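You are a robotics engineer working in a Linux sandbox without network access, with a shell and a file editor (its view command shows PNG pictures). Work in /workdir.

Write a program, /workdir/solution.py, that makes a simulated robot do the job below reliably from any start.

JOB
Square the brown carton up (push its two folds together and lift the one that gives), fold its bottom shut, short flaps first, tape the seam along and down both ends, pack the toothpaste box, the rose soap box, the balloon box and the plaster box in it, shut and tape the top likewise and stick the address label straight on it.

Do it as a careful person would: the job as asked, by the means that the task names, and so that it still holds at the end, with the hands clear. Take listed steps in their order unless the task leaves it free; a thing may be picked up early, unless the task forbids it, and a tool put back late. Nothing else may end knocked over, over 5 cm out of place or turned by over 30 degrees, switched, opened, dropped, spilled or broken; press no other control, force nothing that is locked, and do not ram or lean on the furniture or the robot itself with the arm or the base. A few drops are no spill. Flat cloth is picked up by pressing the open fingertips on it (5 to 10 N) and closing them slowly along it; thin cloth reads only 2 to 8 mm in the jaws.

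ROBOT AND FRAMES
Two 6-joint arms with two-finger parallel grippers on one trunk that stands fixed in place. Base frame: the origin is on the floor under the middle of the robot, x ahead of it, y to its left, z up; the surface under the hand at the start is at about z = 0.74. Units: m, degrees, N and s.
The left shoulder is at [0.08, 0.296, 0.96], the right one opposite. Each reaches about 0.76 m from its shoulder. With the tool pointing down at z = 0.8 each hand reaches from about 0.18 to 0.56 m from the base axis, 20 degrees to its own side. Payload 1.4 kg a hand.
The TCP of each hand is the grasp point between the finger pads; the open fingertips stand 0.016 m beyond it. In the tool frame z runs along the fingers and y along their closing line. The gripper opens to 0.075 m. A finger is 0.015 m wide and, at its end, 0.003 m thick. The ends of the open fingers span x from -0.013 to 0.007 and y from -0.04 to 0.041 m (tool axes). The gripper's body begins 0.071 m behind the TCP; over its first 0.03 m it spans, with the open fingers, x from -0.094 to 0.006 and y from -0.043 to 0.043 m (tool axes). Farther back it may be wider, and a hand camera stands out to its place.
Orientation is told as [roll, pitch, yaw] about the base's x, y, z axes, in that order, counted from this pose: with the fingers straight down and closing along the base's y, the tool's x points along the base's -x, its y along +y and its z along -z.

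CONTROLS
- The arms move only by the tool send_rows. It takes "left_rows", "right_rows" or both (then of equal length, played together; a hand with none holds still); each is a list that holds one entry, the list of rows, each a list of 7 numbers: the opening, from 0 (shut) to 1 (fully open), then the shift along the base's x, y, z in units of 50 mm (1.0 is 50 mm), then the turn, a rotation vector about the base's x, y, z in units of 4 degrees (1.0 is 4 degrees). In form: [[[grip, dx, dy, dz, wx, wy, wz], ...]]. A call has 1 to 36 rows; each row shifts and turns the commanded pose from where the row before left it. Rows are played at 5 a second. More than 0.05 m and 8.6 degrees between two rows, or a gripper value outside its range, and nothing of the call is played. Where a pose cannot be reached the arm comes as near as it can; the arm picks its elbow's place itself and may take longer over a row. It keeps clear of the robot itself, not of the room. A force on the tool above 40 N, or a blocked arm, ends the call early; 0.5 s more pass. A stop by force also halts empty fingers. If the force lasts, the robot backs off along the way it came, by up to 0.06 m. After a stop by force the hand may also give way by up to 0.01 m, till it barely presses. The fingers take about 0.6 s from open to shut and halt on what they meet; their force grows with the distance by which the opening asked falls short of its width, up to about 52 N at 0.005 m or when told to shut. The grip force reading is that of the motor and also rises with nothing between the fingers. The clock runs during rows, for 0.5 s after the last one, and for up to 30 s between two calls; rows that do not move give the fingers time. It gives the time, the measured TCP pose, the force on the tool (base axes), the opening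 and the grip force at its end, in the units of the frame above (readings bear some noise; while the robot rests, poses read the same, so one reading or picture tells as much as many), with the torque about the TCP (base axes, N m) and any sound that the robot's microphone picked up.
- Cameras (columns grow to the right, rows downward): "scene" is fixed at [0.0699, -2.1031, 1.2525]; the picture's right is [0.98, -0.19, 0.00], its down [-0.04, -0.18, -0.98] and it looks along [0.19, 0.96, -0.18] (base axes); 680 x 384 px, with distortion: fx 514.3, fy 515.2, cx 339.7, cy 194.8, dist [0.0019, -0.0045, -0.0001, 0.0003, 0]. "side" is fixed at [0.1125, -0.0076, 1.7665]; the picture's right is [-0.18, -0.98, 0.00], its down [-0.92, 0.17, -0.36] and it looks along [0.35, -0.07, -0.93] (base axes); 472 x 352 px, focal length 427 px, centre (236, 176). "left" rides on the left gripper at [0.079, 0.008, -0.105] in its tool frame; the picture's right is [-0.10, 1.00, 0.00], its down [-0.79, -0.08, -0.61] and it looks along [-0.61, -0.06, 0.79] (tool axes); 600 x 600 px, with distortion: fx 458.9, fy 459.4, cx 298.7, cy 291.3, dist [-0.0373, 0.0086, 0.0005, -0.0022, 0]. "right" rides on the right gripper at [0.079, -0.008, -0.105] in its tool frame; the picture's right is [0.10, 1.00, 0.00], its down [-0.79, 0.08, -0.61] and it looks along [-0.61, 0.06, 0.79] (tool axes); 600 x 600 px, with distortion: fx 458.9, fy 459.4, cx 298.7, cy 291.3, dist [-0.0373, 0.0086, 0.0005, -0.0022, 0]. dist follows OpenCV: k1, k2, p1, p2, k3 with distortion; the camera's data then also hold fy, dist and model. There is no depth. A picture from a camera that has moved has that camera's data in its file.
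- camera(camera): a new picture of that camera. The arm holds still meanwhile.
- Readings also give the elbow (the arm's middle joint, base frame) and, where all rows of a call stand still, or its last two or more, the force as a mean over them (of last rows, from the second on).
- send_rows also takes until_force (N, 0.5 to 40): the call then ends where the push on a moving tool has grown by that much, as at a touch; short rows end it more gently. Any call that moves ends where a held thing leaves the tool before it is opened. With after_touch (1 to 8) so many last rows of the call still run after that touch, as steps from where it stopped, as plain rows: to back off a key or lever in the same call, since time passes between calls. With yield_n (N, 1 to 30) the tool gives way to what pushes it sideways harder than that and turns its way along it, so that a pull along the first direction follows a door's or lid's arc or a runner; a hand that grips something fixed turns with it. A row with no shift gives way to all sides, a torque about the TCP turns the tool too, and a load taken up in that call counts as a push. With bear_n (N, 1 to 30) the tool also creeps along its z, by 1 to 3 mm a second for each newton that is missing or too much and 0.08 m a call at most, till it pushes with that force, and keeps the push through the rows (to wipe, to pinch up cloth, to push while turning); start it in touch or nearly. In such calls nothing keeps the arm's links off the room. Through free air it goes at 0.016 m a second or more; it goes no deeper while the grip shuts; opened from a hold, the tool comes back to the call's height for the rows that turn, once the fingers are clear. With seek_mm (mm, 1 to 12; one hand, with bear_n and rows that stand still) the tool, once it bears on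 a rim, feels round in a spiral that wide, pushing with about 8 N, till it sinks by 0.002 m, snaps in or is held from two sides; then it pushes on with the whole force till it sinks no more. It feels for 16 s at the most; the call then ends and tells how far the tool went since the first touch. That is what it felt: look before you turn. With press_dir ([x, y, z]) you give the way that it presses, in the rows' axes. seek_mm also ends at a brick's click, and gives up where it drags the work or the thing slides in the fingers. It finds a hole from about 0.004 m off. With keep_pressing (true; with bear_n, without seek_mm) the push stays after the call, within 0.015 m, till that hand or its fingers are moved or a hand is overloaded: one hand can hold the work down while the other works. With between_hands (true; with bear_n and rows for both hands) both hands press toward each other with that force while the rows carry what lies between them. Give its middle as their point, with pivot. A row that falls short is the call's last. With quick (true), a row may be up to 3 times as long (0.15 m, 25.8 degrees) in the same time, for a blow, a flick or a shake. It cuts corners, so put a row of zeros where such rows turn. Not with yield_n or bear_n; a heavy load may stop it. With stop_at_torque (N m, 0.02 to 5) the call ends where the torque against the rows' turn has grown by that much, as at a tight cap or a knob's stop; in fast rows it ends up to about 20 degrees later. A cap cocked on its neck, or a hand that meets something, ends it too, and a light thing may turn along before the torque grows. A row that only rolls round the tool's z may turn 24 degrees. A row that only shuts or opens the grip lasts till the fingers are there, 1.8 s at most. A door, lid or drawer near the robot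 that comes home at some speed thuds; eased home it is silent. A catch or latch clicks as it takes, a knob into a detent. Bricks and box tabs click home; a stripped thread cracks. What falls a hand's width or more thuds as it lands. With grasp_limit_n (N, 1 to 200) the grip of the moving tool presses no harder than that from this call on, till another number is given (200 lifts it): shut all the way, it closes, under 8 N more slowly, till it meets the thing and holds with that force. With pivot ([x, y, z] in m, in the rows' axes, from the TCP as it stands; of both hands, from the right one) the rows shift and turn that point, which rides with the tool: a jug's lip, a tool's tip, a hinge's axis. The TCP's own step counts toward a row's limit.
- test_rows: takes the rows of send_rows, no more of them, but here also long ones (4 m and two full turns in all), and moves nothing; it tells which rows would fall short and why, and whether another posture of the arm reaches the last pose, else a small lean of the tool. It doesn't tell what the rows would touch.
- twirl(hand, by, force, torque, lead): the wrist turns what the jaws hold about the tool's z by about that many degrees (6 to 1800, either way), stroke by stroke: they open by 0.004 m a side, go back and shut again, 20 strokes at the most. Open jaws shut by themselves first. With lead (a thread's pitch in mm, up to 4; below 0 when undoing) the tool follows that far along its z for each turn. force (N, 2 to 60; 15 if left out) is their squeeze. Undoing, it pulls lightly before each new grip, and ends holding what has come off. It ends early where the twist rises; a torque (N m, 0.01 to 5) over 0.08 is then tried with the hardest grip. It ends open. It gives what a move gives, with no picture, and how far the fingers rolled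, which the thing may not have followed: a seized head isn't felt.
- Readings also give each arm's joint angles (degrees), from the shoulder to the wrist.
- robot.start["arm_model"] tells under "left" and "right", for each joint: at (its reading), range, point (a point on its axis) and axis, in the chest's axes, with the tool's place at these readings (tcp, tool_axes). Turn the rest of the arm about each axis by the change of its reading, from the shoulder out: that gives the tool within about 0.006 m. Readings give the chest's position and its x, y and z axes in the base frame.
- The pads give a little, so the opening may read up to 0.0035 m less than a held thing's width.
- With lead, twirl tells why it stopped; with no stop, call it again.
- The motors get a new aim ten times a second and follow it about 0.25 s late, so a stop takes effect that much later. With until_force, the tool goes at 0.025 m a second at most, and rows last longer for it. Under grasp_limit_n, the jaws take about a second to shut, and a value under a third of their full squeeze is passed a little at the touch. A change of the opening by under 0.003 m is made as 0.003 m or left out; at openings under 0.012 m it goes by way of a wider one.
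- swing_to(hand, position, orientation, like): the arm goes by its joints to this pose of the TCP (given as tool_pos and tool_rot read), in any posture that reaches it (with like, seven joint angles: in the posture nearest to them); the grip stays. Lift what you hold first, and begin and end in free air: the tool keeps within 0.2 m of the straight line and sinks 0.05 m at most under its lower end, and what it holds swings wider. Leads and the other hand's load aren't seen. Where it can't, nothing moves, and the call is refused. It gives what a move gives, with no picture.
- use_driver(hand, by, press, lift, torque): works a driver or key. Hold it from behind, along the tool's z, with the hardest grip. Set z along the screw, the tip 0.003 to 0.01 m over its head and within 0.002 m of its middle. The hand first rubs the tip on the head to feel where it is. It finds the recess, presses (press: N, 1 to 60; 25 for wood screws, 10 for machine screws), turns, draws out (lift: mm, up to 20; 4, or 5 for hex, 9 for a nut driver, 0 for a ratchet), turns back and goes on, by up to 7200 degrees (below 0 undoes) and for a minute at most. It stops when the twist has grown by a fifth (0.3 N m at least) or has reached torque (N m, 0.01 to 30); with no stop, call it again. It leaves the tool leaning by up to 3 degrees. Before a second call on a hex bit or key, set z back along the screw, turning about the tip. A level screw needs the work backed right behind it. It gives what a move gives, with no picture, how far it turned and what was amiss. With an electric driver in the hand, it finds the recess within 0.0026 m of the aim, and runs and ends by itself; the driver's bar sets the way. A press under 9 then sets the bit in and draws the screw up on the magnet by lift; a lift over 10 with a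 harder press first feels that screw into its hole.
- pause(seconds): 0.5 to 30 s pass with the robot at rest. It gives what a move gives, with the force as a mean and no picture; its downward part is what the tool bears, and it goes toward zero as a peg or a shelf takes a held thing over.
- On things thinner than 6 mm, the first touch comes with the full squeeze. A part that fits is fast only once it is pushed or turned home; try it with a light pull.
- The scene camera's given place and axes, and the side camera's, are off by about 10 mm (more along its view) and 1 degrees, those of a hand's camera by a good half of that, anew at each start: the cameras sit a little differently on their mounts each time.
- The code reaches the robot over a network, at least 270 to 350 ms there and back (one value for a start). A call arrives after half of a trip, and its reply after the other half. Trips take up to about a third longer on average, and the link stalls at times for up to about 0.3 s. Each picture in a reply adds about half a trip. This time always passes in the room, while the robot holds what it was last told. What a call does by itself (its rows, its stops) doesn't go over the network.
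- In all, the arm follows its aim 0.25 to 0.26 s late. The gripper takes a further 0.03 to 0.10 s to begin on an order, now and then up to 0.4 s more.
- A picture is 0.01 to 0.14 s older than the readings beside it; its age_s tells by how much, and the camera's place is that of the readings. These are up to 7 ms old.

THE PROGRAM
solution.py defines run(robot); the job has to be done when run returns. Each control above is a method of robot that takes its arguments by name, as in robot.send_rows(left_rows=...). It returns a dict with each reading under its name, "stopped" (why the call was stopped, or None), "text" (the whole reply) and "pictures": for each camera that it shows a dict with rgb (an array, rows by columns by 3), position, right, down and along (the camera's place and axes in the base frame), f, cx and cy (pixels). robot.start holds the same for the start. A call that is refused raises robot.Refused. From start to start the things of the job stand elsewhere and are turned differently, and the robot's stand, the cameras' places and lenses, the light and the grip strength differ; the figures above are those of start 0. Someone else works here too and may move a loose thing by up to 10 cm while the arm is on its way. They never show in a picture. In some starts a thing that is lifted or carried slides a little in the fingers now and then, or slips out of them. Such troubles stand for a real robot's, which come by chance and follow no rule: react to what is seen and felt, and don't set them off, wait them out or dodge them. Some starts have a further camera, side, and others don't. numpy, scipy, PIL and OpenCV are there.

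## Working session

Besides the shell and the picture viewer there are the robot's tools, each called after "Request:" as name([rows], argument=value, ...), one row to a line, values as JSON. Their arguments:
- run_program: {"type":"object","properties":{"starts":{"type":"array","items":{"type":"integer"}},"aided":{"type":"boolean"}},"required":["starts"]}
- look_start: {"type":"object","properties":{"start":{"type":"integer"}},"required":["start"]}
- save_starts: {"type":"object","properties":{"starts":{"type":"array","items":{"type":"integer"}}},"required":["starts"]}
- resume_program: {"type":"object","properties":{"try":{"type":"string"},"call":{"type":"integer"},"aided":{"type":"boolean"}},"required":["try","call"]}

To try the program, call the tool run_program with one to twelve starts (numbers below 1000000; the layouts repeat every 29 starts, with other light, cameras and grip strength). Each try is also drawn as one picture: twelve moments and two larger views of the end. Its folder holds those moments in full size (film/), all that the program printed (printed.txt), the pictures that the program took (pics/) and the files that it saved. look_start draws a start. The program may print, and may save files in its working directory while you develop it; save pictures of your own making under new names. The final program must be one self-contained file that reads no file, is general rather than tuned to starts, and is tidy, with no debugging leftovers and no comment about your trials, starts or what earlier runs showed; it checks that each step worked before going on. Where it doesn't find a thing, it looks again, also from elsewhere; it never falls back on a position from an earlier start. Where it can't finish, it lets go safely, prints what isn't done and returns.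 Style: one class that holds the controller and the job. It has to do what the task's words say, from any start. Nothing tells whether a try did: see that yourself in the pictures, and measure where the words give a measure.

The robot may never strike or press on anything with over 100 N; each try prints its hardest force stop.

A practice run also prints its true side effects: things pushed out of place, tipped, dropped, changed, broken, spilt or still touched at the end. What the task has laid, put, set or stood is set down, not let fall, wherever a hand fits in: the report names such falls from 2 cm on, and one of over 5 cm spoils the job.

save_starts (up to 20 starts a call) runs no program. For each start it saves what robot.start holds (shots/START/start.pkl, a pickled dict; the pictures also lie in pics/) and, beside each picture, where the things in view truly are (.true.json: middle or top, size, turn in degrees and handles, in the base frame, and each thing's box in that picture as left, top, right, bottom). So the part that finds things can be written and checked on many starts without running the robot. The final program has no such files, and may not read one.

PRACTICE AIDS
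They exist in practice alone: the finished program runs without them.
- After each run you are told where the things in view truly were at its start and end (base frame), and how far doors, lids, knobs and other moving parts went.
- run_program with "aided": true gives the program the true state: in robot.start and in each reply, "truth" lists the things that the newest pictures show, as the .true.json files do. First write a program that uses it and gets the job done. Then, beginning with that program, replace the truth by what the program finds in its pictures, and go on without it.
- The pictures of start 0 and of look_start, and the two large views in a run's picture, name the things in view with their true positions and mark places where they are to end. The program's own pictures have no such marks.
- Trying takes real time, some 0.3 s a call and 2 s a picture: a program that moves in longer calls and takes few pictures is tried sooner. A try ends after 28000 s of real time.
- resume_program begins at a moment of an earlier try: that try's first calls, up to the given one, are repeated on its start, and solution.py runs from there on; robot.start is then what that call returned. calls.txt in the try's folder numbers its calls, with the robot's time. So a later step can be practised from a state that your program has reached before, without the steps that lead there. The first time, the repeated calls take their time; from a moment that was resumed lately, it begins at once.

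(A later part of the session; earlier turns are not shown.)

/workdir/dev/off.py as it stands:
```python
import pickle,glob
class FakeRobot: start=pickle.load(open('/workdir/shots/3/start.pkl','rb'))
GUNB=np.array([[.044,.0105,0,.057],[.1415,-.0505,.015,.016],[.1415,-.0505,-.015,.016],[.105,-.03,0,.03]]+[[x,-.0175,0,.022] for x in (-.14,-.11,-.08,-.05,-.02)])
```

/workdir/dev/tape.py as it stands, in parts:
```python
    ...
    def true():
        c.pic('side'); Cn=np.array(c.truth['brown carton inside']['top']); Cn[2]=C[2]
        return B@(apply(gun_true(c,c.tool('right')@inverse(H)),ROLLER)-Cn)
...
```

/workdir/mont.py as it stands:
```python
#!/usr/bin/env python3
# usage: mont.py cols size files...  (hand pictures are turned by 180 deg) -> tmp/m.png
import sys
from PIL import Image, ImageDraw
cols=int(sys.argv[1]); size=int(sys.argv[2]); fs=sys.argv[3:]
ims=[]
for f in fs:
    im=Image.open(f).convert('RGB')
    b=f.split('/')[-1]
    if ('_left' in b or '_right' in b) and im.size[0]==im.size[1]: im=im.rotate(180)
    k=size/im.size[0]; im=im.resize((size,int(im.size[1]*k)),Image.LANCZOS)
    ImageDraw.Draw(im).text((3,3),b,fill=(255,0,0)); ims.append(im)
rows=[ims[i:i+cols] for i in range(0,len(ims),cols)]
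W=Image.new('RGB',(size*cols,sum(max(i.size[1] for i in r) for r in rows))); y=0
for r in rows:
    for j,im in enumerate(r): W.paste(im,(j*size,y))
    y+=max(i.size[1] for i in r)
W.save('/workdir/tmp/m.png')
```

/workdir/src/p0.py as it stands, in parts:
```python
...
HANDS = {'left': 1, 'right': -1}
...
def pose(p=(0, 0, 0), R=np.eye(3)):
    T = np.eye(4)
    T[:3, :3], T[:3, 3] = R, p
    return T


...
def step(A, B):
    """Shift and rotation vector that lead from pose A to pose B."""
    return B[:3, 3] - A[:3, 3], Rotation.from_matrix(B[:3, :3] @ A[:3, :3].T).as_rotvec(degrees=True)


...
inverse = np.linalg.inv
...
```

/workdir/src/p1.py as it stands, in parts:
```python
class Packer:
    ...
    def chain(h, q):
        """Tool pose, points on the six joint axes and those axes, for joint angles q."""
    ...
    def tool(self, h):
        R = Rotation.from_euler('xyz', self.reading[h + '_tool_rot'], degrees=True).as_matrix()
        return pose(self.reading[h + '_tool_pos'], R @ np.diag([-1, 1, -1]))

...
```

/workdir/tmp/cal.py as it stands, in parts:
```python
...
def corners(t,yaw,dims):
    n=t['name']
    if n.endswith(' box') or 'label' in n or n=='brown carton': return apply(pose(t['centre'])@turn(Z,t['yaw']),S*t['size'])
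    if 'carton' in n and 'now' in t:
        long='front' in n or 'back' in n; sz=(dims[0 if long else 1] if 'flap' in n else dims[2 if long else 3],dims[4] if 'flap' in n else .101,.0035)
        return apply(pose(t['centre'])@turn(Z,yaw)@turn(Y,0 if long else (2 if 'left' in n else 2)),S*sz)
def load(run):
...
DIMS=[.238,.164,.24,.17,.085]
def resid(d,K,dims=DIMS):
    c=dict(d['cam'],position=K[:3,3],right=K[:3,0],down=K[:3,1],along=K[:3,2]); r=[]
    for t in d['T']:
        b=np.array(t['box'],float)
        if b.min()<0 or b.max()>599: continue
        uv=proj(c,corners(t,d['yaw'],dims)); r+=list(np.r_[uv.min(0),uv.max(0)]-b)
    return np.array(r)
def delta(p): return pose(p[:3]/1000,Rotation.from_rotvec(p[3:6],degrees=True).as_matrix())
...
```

View /workdir/tmp/m.png

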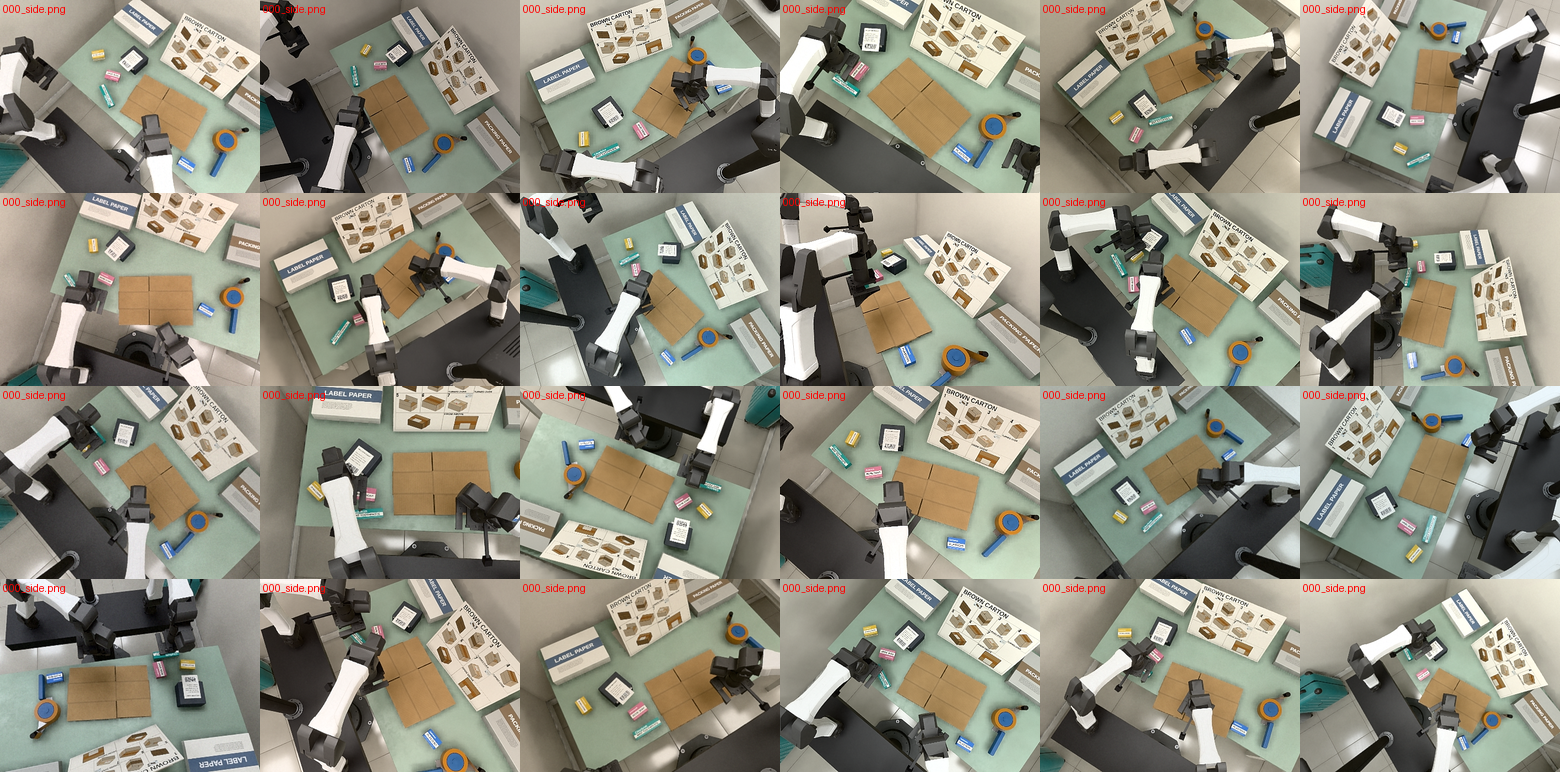

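```bash
cd /workdir && cat > tmp/cal0.py <<'E'
exec(open('tmp/cal.py').read().split("if __name__")[0])
import json,os
rows={h:[] for h in HANDS}
for s in sorted(map(int,os.listdir('shots'))):
    st=pickle.load(open(f'shots/{s}/start.pkl','rb'))
    for h in HANDS:
        T=json.load(open(f'shots/{s}/pics/000_{h}.true.json'))['things']; c={k:v for k,v in st['pictures'][h].items() if k!='rgb'}
        yaw=[t for t in T if 'inside' in t['name']]
        if not yaw: continue
        d=dict(cam=c,yaw=yaw[0]['yaw']); d['T']=[t for t in T if 'box' in t and corners(t,0,DIMS) is not None]
        R=Rotation.from_euler('xyz',st[h+'_tool_rot'],degrees=True).as_matrix(); tool=pose(st[h+'_tool_pos'],R@np.diag([-1,1,-1]))
        K=pose(c['position'],Rotation.from_matrix(np.array([c['right'],c['down'],c['along']]).T).as_matrix()); M=inverse(tool)@K
        n=len(resid(d,K))
        if n<12: continue
        f=least_squares(lambda p: np.r_[resid(d,tool@delta(p)@M),p[:3]/15],np.zeros(6),loss='soft_l1')
        q=np.delete(st[h+'_joint angles'],2); e=step(Packer.chain(h,q)[0],tool)
        rows[h].append(f"{s:6d} {h[0]} {np.round(q).astype(int)} n{n} err {np.round(f.x[:3]).astype(int)} {np.round(f.x[3:],1)} rms {np.sqrt(np.mean(f.fun**2)):.1f} fk {np.round(e[0]*1000,1)} {np.linalg.norm(e[1]):.1f} M {np.round(M[:3,3]*1000)}")
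for h in HANDS: print('\n'.join(rows[h]))
E
python3 tmp/cal0.py
```

```text
     0 l [11  7 88 84 90 11] n32 err [-5  2  3] [-2.4 -1.9  3.6] rms 11.1 fk [-0.2  0.1 -0.3] 0.1 M [  79.    7. -105.]
     2 l [-50   3  93  83  90 -49] n20 err [-30 100 -27] [13.9  5.8  6.9] rms 26.5 fk [ 0.6 -0.2  0.4] 0.1 M [  80.    8. -104.]
     4 l [-49   4  90  86  90 -49] n12 err [22  7 11] [ 1.9 -2.6 -2.9] rms 21.2 fk [ 0.1 -0.2 -0. ] 0.1 M [  78.    8. -105.]
     5 l [-17   1 109  70  90 -17] n24 err [-17  87 -15] [17.8  4.8  3. ] rms 35.9 fk [ 0.3 -0.   0.3] 0.1 M [  79.    8. -105.]
     6 l [-26  13  95  72  90 -26] n24 err [-9 45 12] [12.4  2.2  5. ] rms 33.0 fk [ 0.4 -0.2  0.1] 0.1 M [  80.    8. -105.]
     7 l [-53   3  97  80  90 -53] n16 err [ -6 -14  13] [1.7 2.5 1.1] rms 17.2 fk [ 0.5 -0.2  0.3] 0.1 M [  80.    8. -105.]
     8 l [18 16 92 72 90 17] n20 err [-2  2  8] [ 1.3 -0.7 -2.5] rms 12.4 fk [-0.3 -0.3 -0. ] 0.1 M [  79.    8. -105.]
     9 l [-46   3 100  77  90 -46] n12 err [ 15 -30 -60] [-6.1  7.5 -6. ] rms 10.6 fk [ 0.1 -0.1 -0.2] 0.1 M [  80.    8. -105.]
    10 l [  6   0 110  70  90   6] n28 err [ 2 24 -3] [4.3 3.6 2.2] rms 40.3 fk [0.3 0.  0.1] 0.1 M [  80.    7. -105.]
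    11 l [-10  17  91  72  90 -10] n24 err [26 48  2] [12.8 -3.2 -0.9] rms 35.9 fk [0.3 0.2 0.2] 0.1 M [  80.    8. -105.]
    12 l [18 16 92 72 90 18] n20 err [ 35 109 -74] [20.2  2.2  4. ] rms 27.4 fk [ 0.1 -0.5  0. ] 0.0 M [  79.    8. -105.]
    14 l [ -2  -8 118  71  90  -2] n28 err [ 3 11 -3] [-1.1 -3.5 -0. ] rms 12.4 fk [ 0.  -0.3 -0.1] 0.1 M [  79.    8. -105.]
    15 l [-6 13 96 71 90 -6] n20 err [-10 118  34] [26.3  4.3 13.6] rms 26.0 fk [-0.1 -0.4 -0.2] 0.1 M [  80.    8. -105.]
    16 l [28 11 84 84 90 28] n32 err [ 4 20  4] [1.1 2.5 4.6] rms 18.3 fk [ 0.1 -0.   0.3] 0.1 M [  80.    8. -105.]
    17 l [12 21 85 74 90 12] n20 err [ -3  76 -12] [20.3 -0.8  5.1] rms 37.4 fk [-0.  -0.1 -0.1] 0.1 M [  80.    9. -105.]
    18 l [ 11   7 103  71  90  11] n36 err [ 0 -3  9] [ 2.  -3.3  2.1] rms 23.4 fk [ 0.3 -0.3  0.4] 0.2 M [  80.    8. -105.]
    20 l [-4  8 92 80 90 -4] n28 err [5 1 3] [ 0.9 -0.8 -0.5] rms 11.3 fk [ 0.2 -0.1  0. ] 0.0 M [  79.    8. -105.]
    21 l [-22  10  99  71  90 -22] n24 err [ -6  57 -11] [12.5  4.2  5.7] rms 34.7 fk [ 0.6 -0.2  0.4] 0.1 M [  79.    7. -105.]
    22 l [-40   4  93  83  90 -40] n12 err [-4  8  8] [-2.  -3.2 -1.6] rms 4.1 fk [ 0.3 -0.3 -0.1] 0.1 M [  80.    8. -105.]
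    23 l [-2 10 99 71 90 -2] n32 err [ 1 -2 -4] [-0.6 -2.  -1. ] rms 24.1 fk [ 0.1  0.  -0.2] 0.0 M [  81.    8. -103.]
    24 l [-39   4  89  86  90 -39] n16 err [ 1  8 18] [ 3.6 -2.6  3.2] rms 30.0 fk [0.4 0.4 0. ] 0.0 M [  79.    8. -105.]
    25 l [-57   2  96  82  90 -56] n20 err [-39 105   3] [12.5  3.8  9.2] rms 26.1 fk [0.5 0.2 0.2] 0.2 M [  80.    8. -105.]
    28 l [-57   2  96  82  91 -56] n20 err [  0  22 -19] [ 4.5 -0.1  2. ] rms 33.5 fk [ 0.  -0.1  0.2] 0.1 M [  80.    8. -105.]
    29 l [15 12 87 81 90 15] n28 err [-7 24 -3] [ 0.2 -1.2  5.1] rms 18.8 fk [ 0.2 -0.2  0. ] 0.1 M [  80.    8. -105.]
    30 l [-51   4  90  86  90 -51] n16 err [-62 204  61] [21.1 -2.5 18.5] rms 19.8 fk [0.  0.  0.4] 0.1 M [  80.    8. -104.]
    31 l [  6   0 110  70  90   6] n28 err [-1  5  8] [ 1.6  0.8 -0.2] rms 16.8 fk [ 0.2 -0.3  0.1] 0.0 M [  80.    8. -105.]
  1000 l [ -4   5 105  70  90  -5] n16 err [ 5  1 -6] [-1.  -2.2  0. ] rms 2.7 fk [0.4 0.2 0.2] 0.0 M [  79.    8. -105.]
  2001 l [24  4 94 83 90 24] n36 err [-4  6 14] [-3.2 -1.9  3.7] rms 13.5 fk [ 0.7 -0.   0.1] 0.1 M [  79.    7. -105.]
  3002 l [-50   3 100  76  90 -50] n20 err [ -8 128 -21] [16.1  6.9 11.9] rms 28.1 fk [ 0.3 -0.1  0.6] 0.1 M [  80.    8. -104.]
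  4003 l [ -7   5 104  71  90  -7] n24 err [-4 -1  7] [ 0.9 -2.3 -2.3] rms 10.4 fk [-0.2 -0.4 -0.2] 0.1 M [  79.    7. -105.]
 50004 l [12 16 91 73 90 12] n20 err [-9  6 -1] [ 2.6  1.7 -2.2] rms 56.7 fk [ 0.  -0.4  0.2] 0.1 M [  79.    7. -104.]
 60005 l [-3 13 90 77 90 -4] n20 err [-2 -4  2] [-1.3 -1.4 -2.4] rms 3.0 fk [ 0.4 -0.3  0.3] 0.1 M [  80.    8. -105.]
800007 l [21 21 85 74 90 21] n24 err [-1 43 -1] [10.5 -0.1  3.2] rms 38.3 fk [ 0.8 -0.1  0.5] 0.1 M [  79.    8. -105.]
     1 r [46 20 77 83 90 46] n32 err [  2  25 -17] [ 0.5 -0.5 -0.7] rms 23.4 fk [-0.1  0.   0.5] 0.1 M [  79.   -9. -106.]
     2 r [50 28 70 82 90 49] n36 err [ 5  3 -2] [-2.7 -0.6  3.4] rms 29.4 fk [-0.3 -0.1  0.4] 0.0 M [  80.   -8. -106.]
     3 r [-26   5 105  70  90 -26] n12 err [-137 -211  112] [-44.4  33.3  -6.6] rms 24.9 fk [-0.2  0.3 -0.1] 0.0 M [  80.   -7. -106.]
     4 r [47 22 83 74 90 47] n28 err [7 3 5] [ 0.9 -3.   3.3] rms 40.3 fk [ 0.2 -0.2 -0.2] 0.1 M [  79.   -8. -106.]
     6 r [51 30 72 78 90 50] n20 err [ 8  0 -3] [-0.5  1.5  3.9] rms 24.4 fk [ 0.3  0.  -0.2] 0.0 M [  80.   -7. -106.]
     7 r [48 24 80 75 90 47] n20 err [ -6 -95  19] [-14.6   2.9  -7.1] rms 32.3 fk [-0.4  0.1  0.1] 0.0 M [  80.   -7. -106.]
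     9 r [44 17 90 73 90 44] n32 err [ -4  -8 -11] [3.  0.5 0.7] rms 36.9 fk [-0.1  0.  -0.1] 0.1 M [  80.   -7. -106.]
    10 r [50 29 73 78 90 50] n36 err [-5 18  9] [-2.2 -1.5  0.8] rms 42.3 fk [-0.   0.5  0.3] 0.1 M [  80.   -8. -105.]
    11 r [49 28 75 76 90 49] n20 err [ 0 -8 -8] [10.   1.5 -2.5] rms 67.3 fk [-0.4 -0.3  0.1] 0.1 M [  80.   -8. -106.]
    12 r [35 23 82 75 90 35] n28 err [ 5  8 -4] [ 1.3 -1.7  0.8] rms 36.2 fk [-0.3  0.3  0.3] 0.1 M [  79.   -8. -105.]
    13 r [43 15 87 78 90 43] n28 err [ 9 12 -7] [0.7 0.  1.9] rms 33.4 fk [ 0.6 -0.3  0.4] 0.2 M [  80.   -8. -106.]
    14 r [48 25 79 76 90 48] n20 err [ 1 -3  2] [-0.9 -1.5  0.4] rms 28.1 fk [-0.3  0.1  0.4] 0.1 M [  79.   -8. -105.]
    15 r [47 23 82 74 90 47] n28 err [  1 -33  -2] [-1.1  1.7 -1.7] rms 45.0 fk [0.1 0.1 0.1] 0.0 M [  80.   -7. -106.]
    16 r [41 12 83 85 90 41] n28 err [  0   3 -10] [ 2.2  0.3 -0.5] rms 18.2 fk [0.2 0.2 0.2] 0.1 M [  79.   -7. -106.]
    17 r [44 18 77 84 90 44] n24 err [14 -2  2] [-1.9 -0.   3.2] rms 23.6 fk [ 0.2 -0.3  0.4] 0.1 M [  79.   -7. -106.]
    18 r [47 23 82 75 90 47] n28 err [  8 -13  -1] [-4.4 -2.4 -0.9] rms 17.7 fk [ 0.2 -0.   0.1] 0.1 M [  80.   -7. -106.]
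    19 r [44 16 91 73 90 44] n28 err [ -1  85 -38] [17.5  5.3  7.4] rms 40.8 fk [ 0.2 -0.6 -0.2] 0.1 M [  79.   -7. -105.]
    20 r [46 22 78 80 90 46] n32 err [ -3 -35 -10] [-3.8  3.4 -1.6] rms 47.3 fk [0.1 0.5 0.3] 0.1 M [  79.   -8. -105.]
    21 r [50 28 75 78 90 50] n24 err [ 1 13  2] [-2.2 -3.   0.9] rms 46.2 fk [0.  0.1 0.1] 0.0 M [  80.   -8. -106.]
    22 r [36 25 80 75 90 36] n32 err [  4 -14   1] [ 1.1 -0.4 -0. ] rms 39.4 fk [-0.1  0.  -0.2] 0.1 M [  79.   -7. -106.]
    23 r [50 29 73 78 90 50] n36 err [  6 -20  -7] [-2.1  1.5 -0.9] rms 42.5 fk [ 0.3  0.  -0.2] 0.0 M [  79.   -8. -106.]
    24 r [41 10 84 86 90 40] n40 err [10  5  8] [-1.7 -2.4 -1.5] rms 32.1 fk [0.2 0.  0.3] 0.1 M [  79.   -7. -106.]
    25 r [-11   7 104  69  90 -11] n12 err [ -92 -128  108] [-33.8  11.  -21. ] rms 30.2 fk [-0.3  0.2  0.2] 0.0 M [  80.   -7. -106.]
    26 r [42 14 81 85 90 42] n36 err [ 7 -6 10] [-3.  -2.6 -0.1] rms 44.1 fk [0.1 0.3 0.6] 0.2 M [  80.   -8. -106.]
    27 r [33 19 87 73 90 33] n32 err [  2 -14   4] [-0.1  2.  -2.8] rms 36.2 fk [0.2 0.3 0.4] 0.0 M [  79.   -7. -106.]
    28 r [48 26 78 76 90 48] n24 err [ -8 -29 -17] [-2.8  6.  -3.7] rms 36.8 fk [-0.1  0.4 -0. ] 0.0 M [  80.   -8. -106.]
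    29 r [44 18 84 79 90 44] n36 err [ 7 -8  4] [-2.4 -3.1  0.5] rms 39.6 fk [0.1 0.2 0.1] 0.0 M [  80.   -7. -106.]
    30 r [49 27 76 77 90 49] n36 err [ -1   2 -13] [-0.1 -1.2 -0.4] rms 35.1 fk [-0.3 -0.2  0.1] 0.1 M [  79.   -7. -105.]
    31 r [48 26 78 76 90 48] n40 err [  2  11 -14] [-0.8 -0.5  4. ] rms 32.8 fk [-0.2 -0.2  0.2] 0.1 M [  80.   -8. -106.]
  1000 r [50 29 74 77 90 50] n20 err [ -3 -10   5] [-0.3 -1.9 -0.6] rms 26.8 fk [ 0.2 -0.3  0.1] 0.0 M [  78.   -7. -106.]
  2001 r [44 18 78 84 90 44] n36 err [ 4 -1 -4] [-2.5 -0.5  0.2] rms 34.1 fk [-0.4 -0.3 -0.3] 0.1 M [  79.   -9. -106.]
  3002 r [46 22 84 74 90 46] n20 err [  1 -18   0] [ 2.   3.1 -0.1] rms 28.1 fk [-0.1 -0.1  0.1] 0.1 M [  80.   -7. -106.]
  4003 r [46 21 85 74 90 46] n32 err [ -3  15 -20] [ 0.7  0.4 -0.4] rms 31.9 fk [ 0.2 -0.1 -0. ] 0.1 M [  80.   -8. -106.]
 50004 r [35 24 81 75 90 35] n24 err [ 11   1 -12] [ 1.2 -1.1  0.6] rms 16.6 fk [-0.2  0.   0.1] 0.1 M [  79.   -9. -105.]
 60005 r [45 19 78 83 90 45] n24 err [ 5 -2  7] [ 1.7 -2.8  3.9] rms 19.8 fk [ 0.  -0.4 -0.2] 0.1 M [  79.   -7. -106.]
700006 r [46 21 85 74 90 46] n28 err [ -1  20 -12] [ 4.3 -1.3  4.2] rms 42.2 fk [-0.2 -0.1 -0. ] 0.1 M [  79.   -8. -105.]
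800007 r [43 14 87 79 90 43] n28 err [ 6 14 -3] [ 1.3 -0.   2. ] rms 33.6 fk [ 0.4 -0.4 -0.4] 0.1 M [  79.   -8. -106.]
```

```bash
cd /workdir
./mont.py 5 310 $(for s in 0 3 8; do ls runs/062_start$s/pics/*_left.png | sed -n '3p;9p;15p'; ls runs/062_start$s/pics/*_right.png | sed -n '4p;12p'; done)
```

```text
(no output)
```

View /workdir/tmp/m.png

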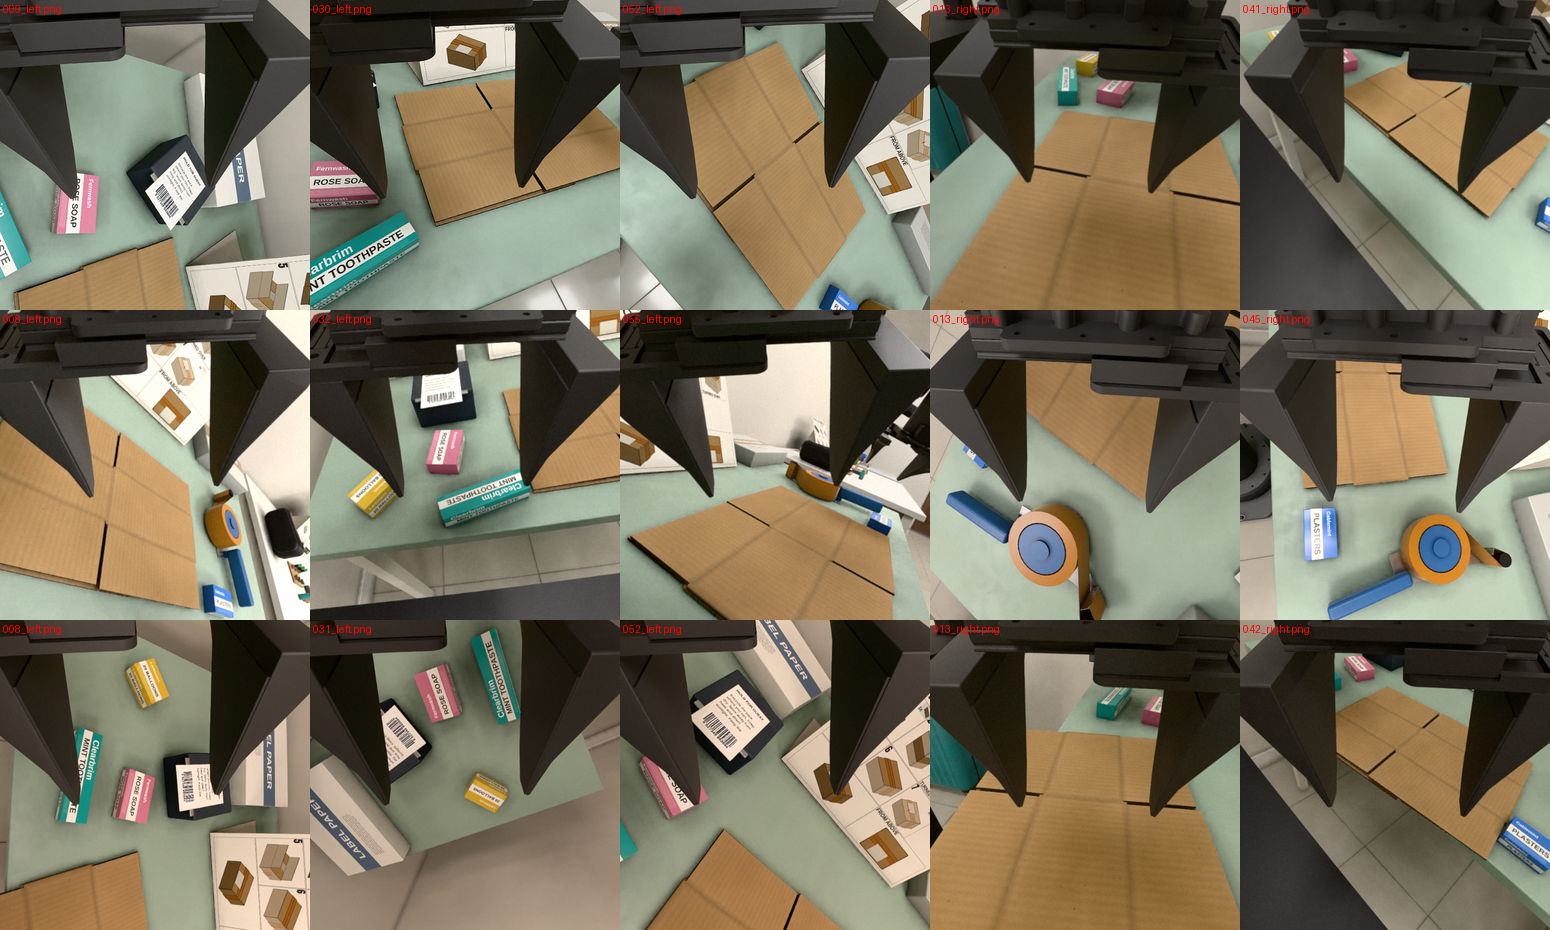

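```bash
cd /workdir && cat > tmp/col.py <<'E'
import json,os,numpy as np,cv2
from PIL import Image
R={}
for s in sorted(map(int,os.listdir('shots'))):
  for cam in ('side','left','right'):
    im=np.array(Image.open(f'shots/{s}/pics/000_{cam}.png').convert('RGB')); f=cv2.GaussianBlur(im.astype(np.float32),(0,0),.8); hsv=cv2.cvtColor(f/255,cv2.COLOR_RGB2HSV)
    lc=np.log(f+4); ab=np.dstack([lc[...,0]-lc[...,1],lc[...,2]-lc[...,1]]); V=f.max(2)
    g=(ab[...,0]<-.02)&(ab[...,0]>-.4)&(ab[...,1]<-.02)&(V>60)
    if g.mean()<.03: continue
    t=np.median(ab[g],0); R.setdefault('table',[]).append([*t,*np.median(hsv[g],0),*t*0])
    R.setdefault('tablespread',[]).append([*(np.percentile(ab[g],5,0)-t),0,0,0,*(np.percentile(ab[g],95,0)-t)])
    for th in json.load(open(f'shots/{s}/pics/000_{cam}.true.json'))['things']:
        if 'box' not in th: continue
        l,tp,r,b=np.clip(th['box'],0,None); sl=np.s_[tp:b,l:r]; H,S_,V_=hsv[sl][...,0],hsv[sl][...,1],hsv[sl][...,2]; n=th['name']
        for key,name,m in (('tooth','teal',(H>150)&(H<200)&(S_>.45)),('soap','pink',((H>300)|(H<10))&(S_>.25)),('balloon','yellow',(H>20)&(H<70)&(S_>.5)),('plaster','blue',(H>190)&(H<250)&(S_>.4)),('gun','gunblue',(H>190)&(H<250)&(S_>.35)),('gun','orange',(H>10)&(H<50)&(S_>.6)),('back wall','brown',(H>10)&(H<50)&(S_>.3)),('address','white',(V_>.55)&(S_<.25)&~g[sl]),('feeder','navy',(V_<.25)&(H>180)&(H<260))):
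            m=m&(V_>(.2 if name!='navy' else 0))
            if key in n and m.sum()>60: R.setdefault(name,[]).append([*np.median(ab[sl][m],0),*np.median(hsv[sl][m],0),*(np.median(ab[sl][m],0)-t)])
np.set_printoptions(suppress=True,precision=2,linewidth=200)
for k,v in R.items(): v=np.array(v); print(k,len(v),'\n lo',np.percentile(v,1,0),'\n md',np.median(v,0),'\n hi',np.percentile(v,99,0))
E
python3 tmp/col.py
```

```text
table 119 
 lo [-0.16 -0.19 71.76  0.1   0.51  0.    0.  ] 
 md [ -0.1   -0.12 109.31   0.13   0.65   0.     0.  ] 
 hi [ -0.04  -0.06 152.54   0.18   0.84  -0.    -0.  ]
tablespread 119 
 lo [-0.13 -0.08  0.    0.    0.    0.01  0.01] 
 md [-0.02 -0.04  0.    0.    0.    0.02  0.02] 
 hi [-0.01 -0.02  0.    0.    0.    0.13  0.07]
teal 81 
 lo [ -2.07  -0.18 166.85   0.51   0.27  -1.96  -0.01] 
 md [ -1.1   -0.08 172.92   0.69   0.53  -0.97   0.05] 
 hi [ -0.68  -0.02 178.25   0.92   0.71  -0.59   0.07]
pink 101 
 lo [ 0.32 -0.01  4.97  0.29  0.35  0.38  0.18] 
 md [  0.45   0.1  347.89   0.37   0.76   0.55   0.23] 
 hi [  0.61   0.19 354.3    0.48   0.99   0.75   0.28]
yellow 72 
 lo [ 0.09 -1.6  41.82  0.55  0.45  0.14 -1.47] 
 md [ 0.16 -0.83 45.99  0.64  0.73  0.26 -0.7 ] 
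 hi [ 0.23 -0.61 52.52  0.85  0.93  0.3  -0.5 ]
blue 64 
 lo [ -1.22   0.3  206.9    0.48   0.33  -1.11   0.4 ] 
 md [ -0.41   0.36 214.94   0.55   0.77  -0.32   0.5 ] 
 hi [ -0.29   0.53 217.66   0.86   0.94  -0.2    0.62]
white 79 
 lo [-0.04 -0.11 27.4   0.    0.76  0.03  0.06] 
 md [ 0.01 -0.04 46.89  0.05  0.91  0.12  0.08] 
 hi [  0.08  -0.   166.92   0.17   0.99   0.15   0.14]
gunblue 10 
 lo [ -0.67   0.34 207.93   0.58   0.49  -0.59   0.48] 
 md [ -0.63   0.39 210.7    0.66   0.6   -0.51   0.52] 
 hi [ -0.45   0.44 213.52   0.68   0.73  -0.35   0.54]
orange 10 
 lo [ 0.37 -1.35 32.92  0.74  0.45  0.49 -1.2 ] 
 md [ 0.4  -1.17 34.74  0.81  0.58  0.51 -1.04] 
 hi [ 0.45 -0.89 37.41  0.85  0.85  0.53 -0.8 ]
brown 92 
 lo [ 0.17 -0.53 30.8   0.41  0.52  0.25 -0.37] 
 md [ 0.23 -0.41 33.77  0.49  0.66  0.34 -0.29] 
 hi [ 0.3  -0.34 38.32  0.57  0.87  0.36 -0.25]
navy 37 
 lo [ -0.52   0.01 182.49   0.04   0.08  -0.37   0.14] 
 md [ -0.18   0.04 194.91   0.26   0.14  -0.07   0.17] 
 hi [ -0.02   0.15 213.3    0.55   0.24   0.06   0.24]
```

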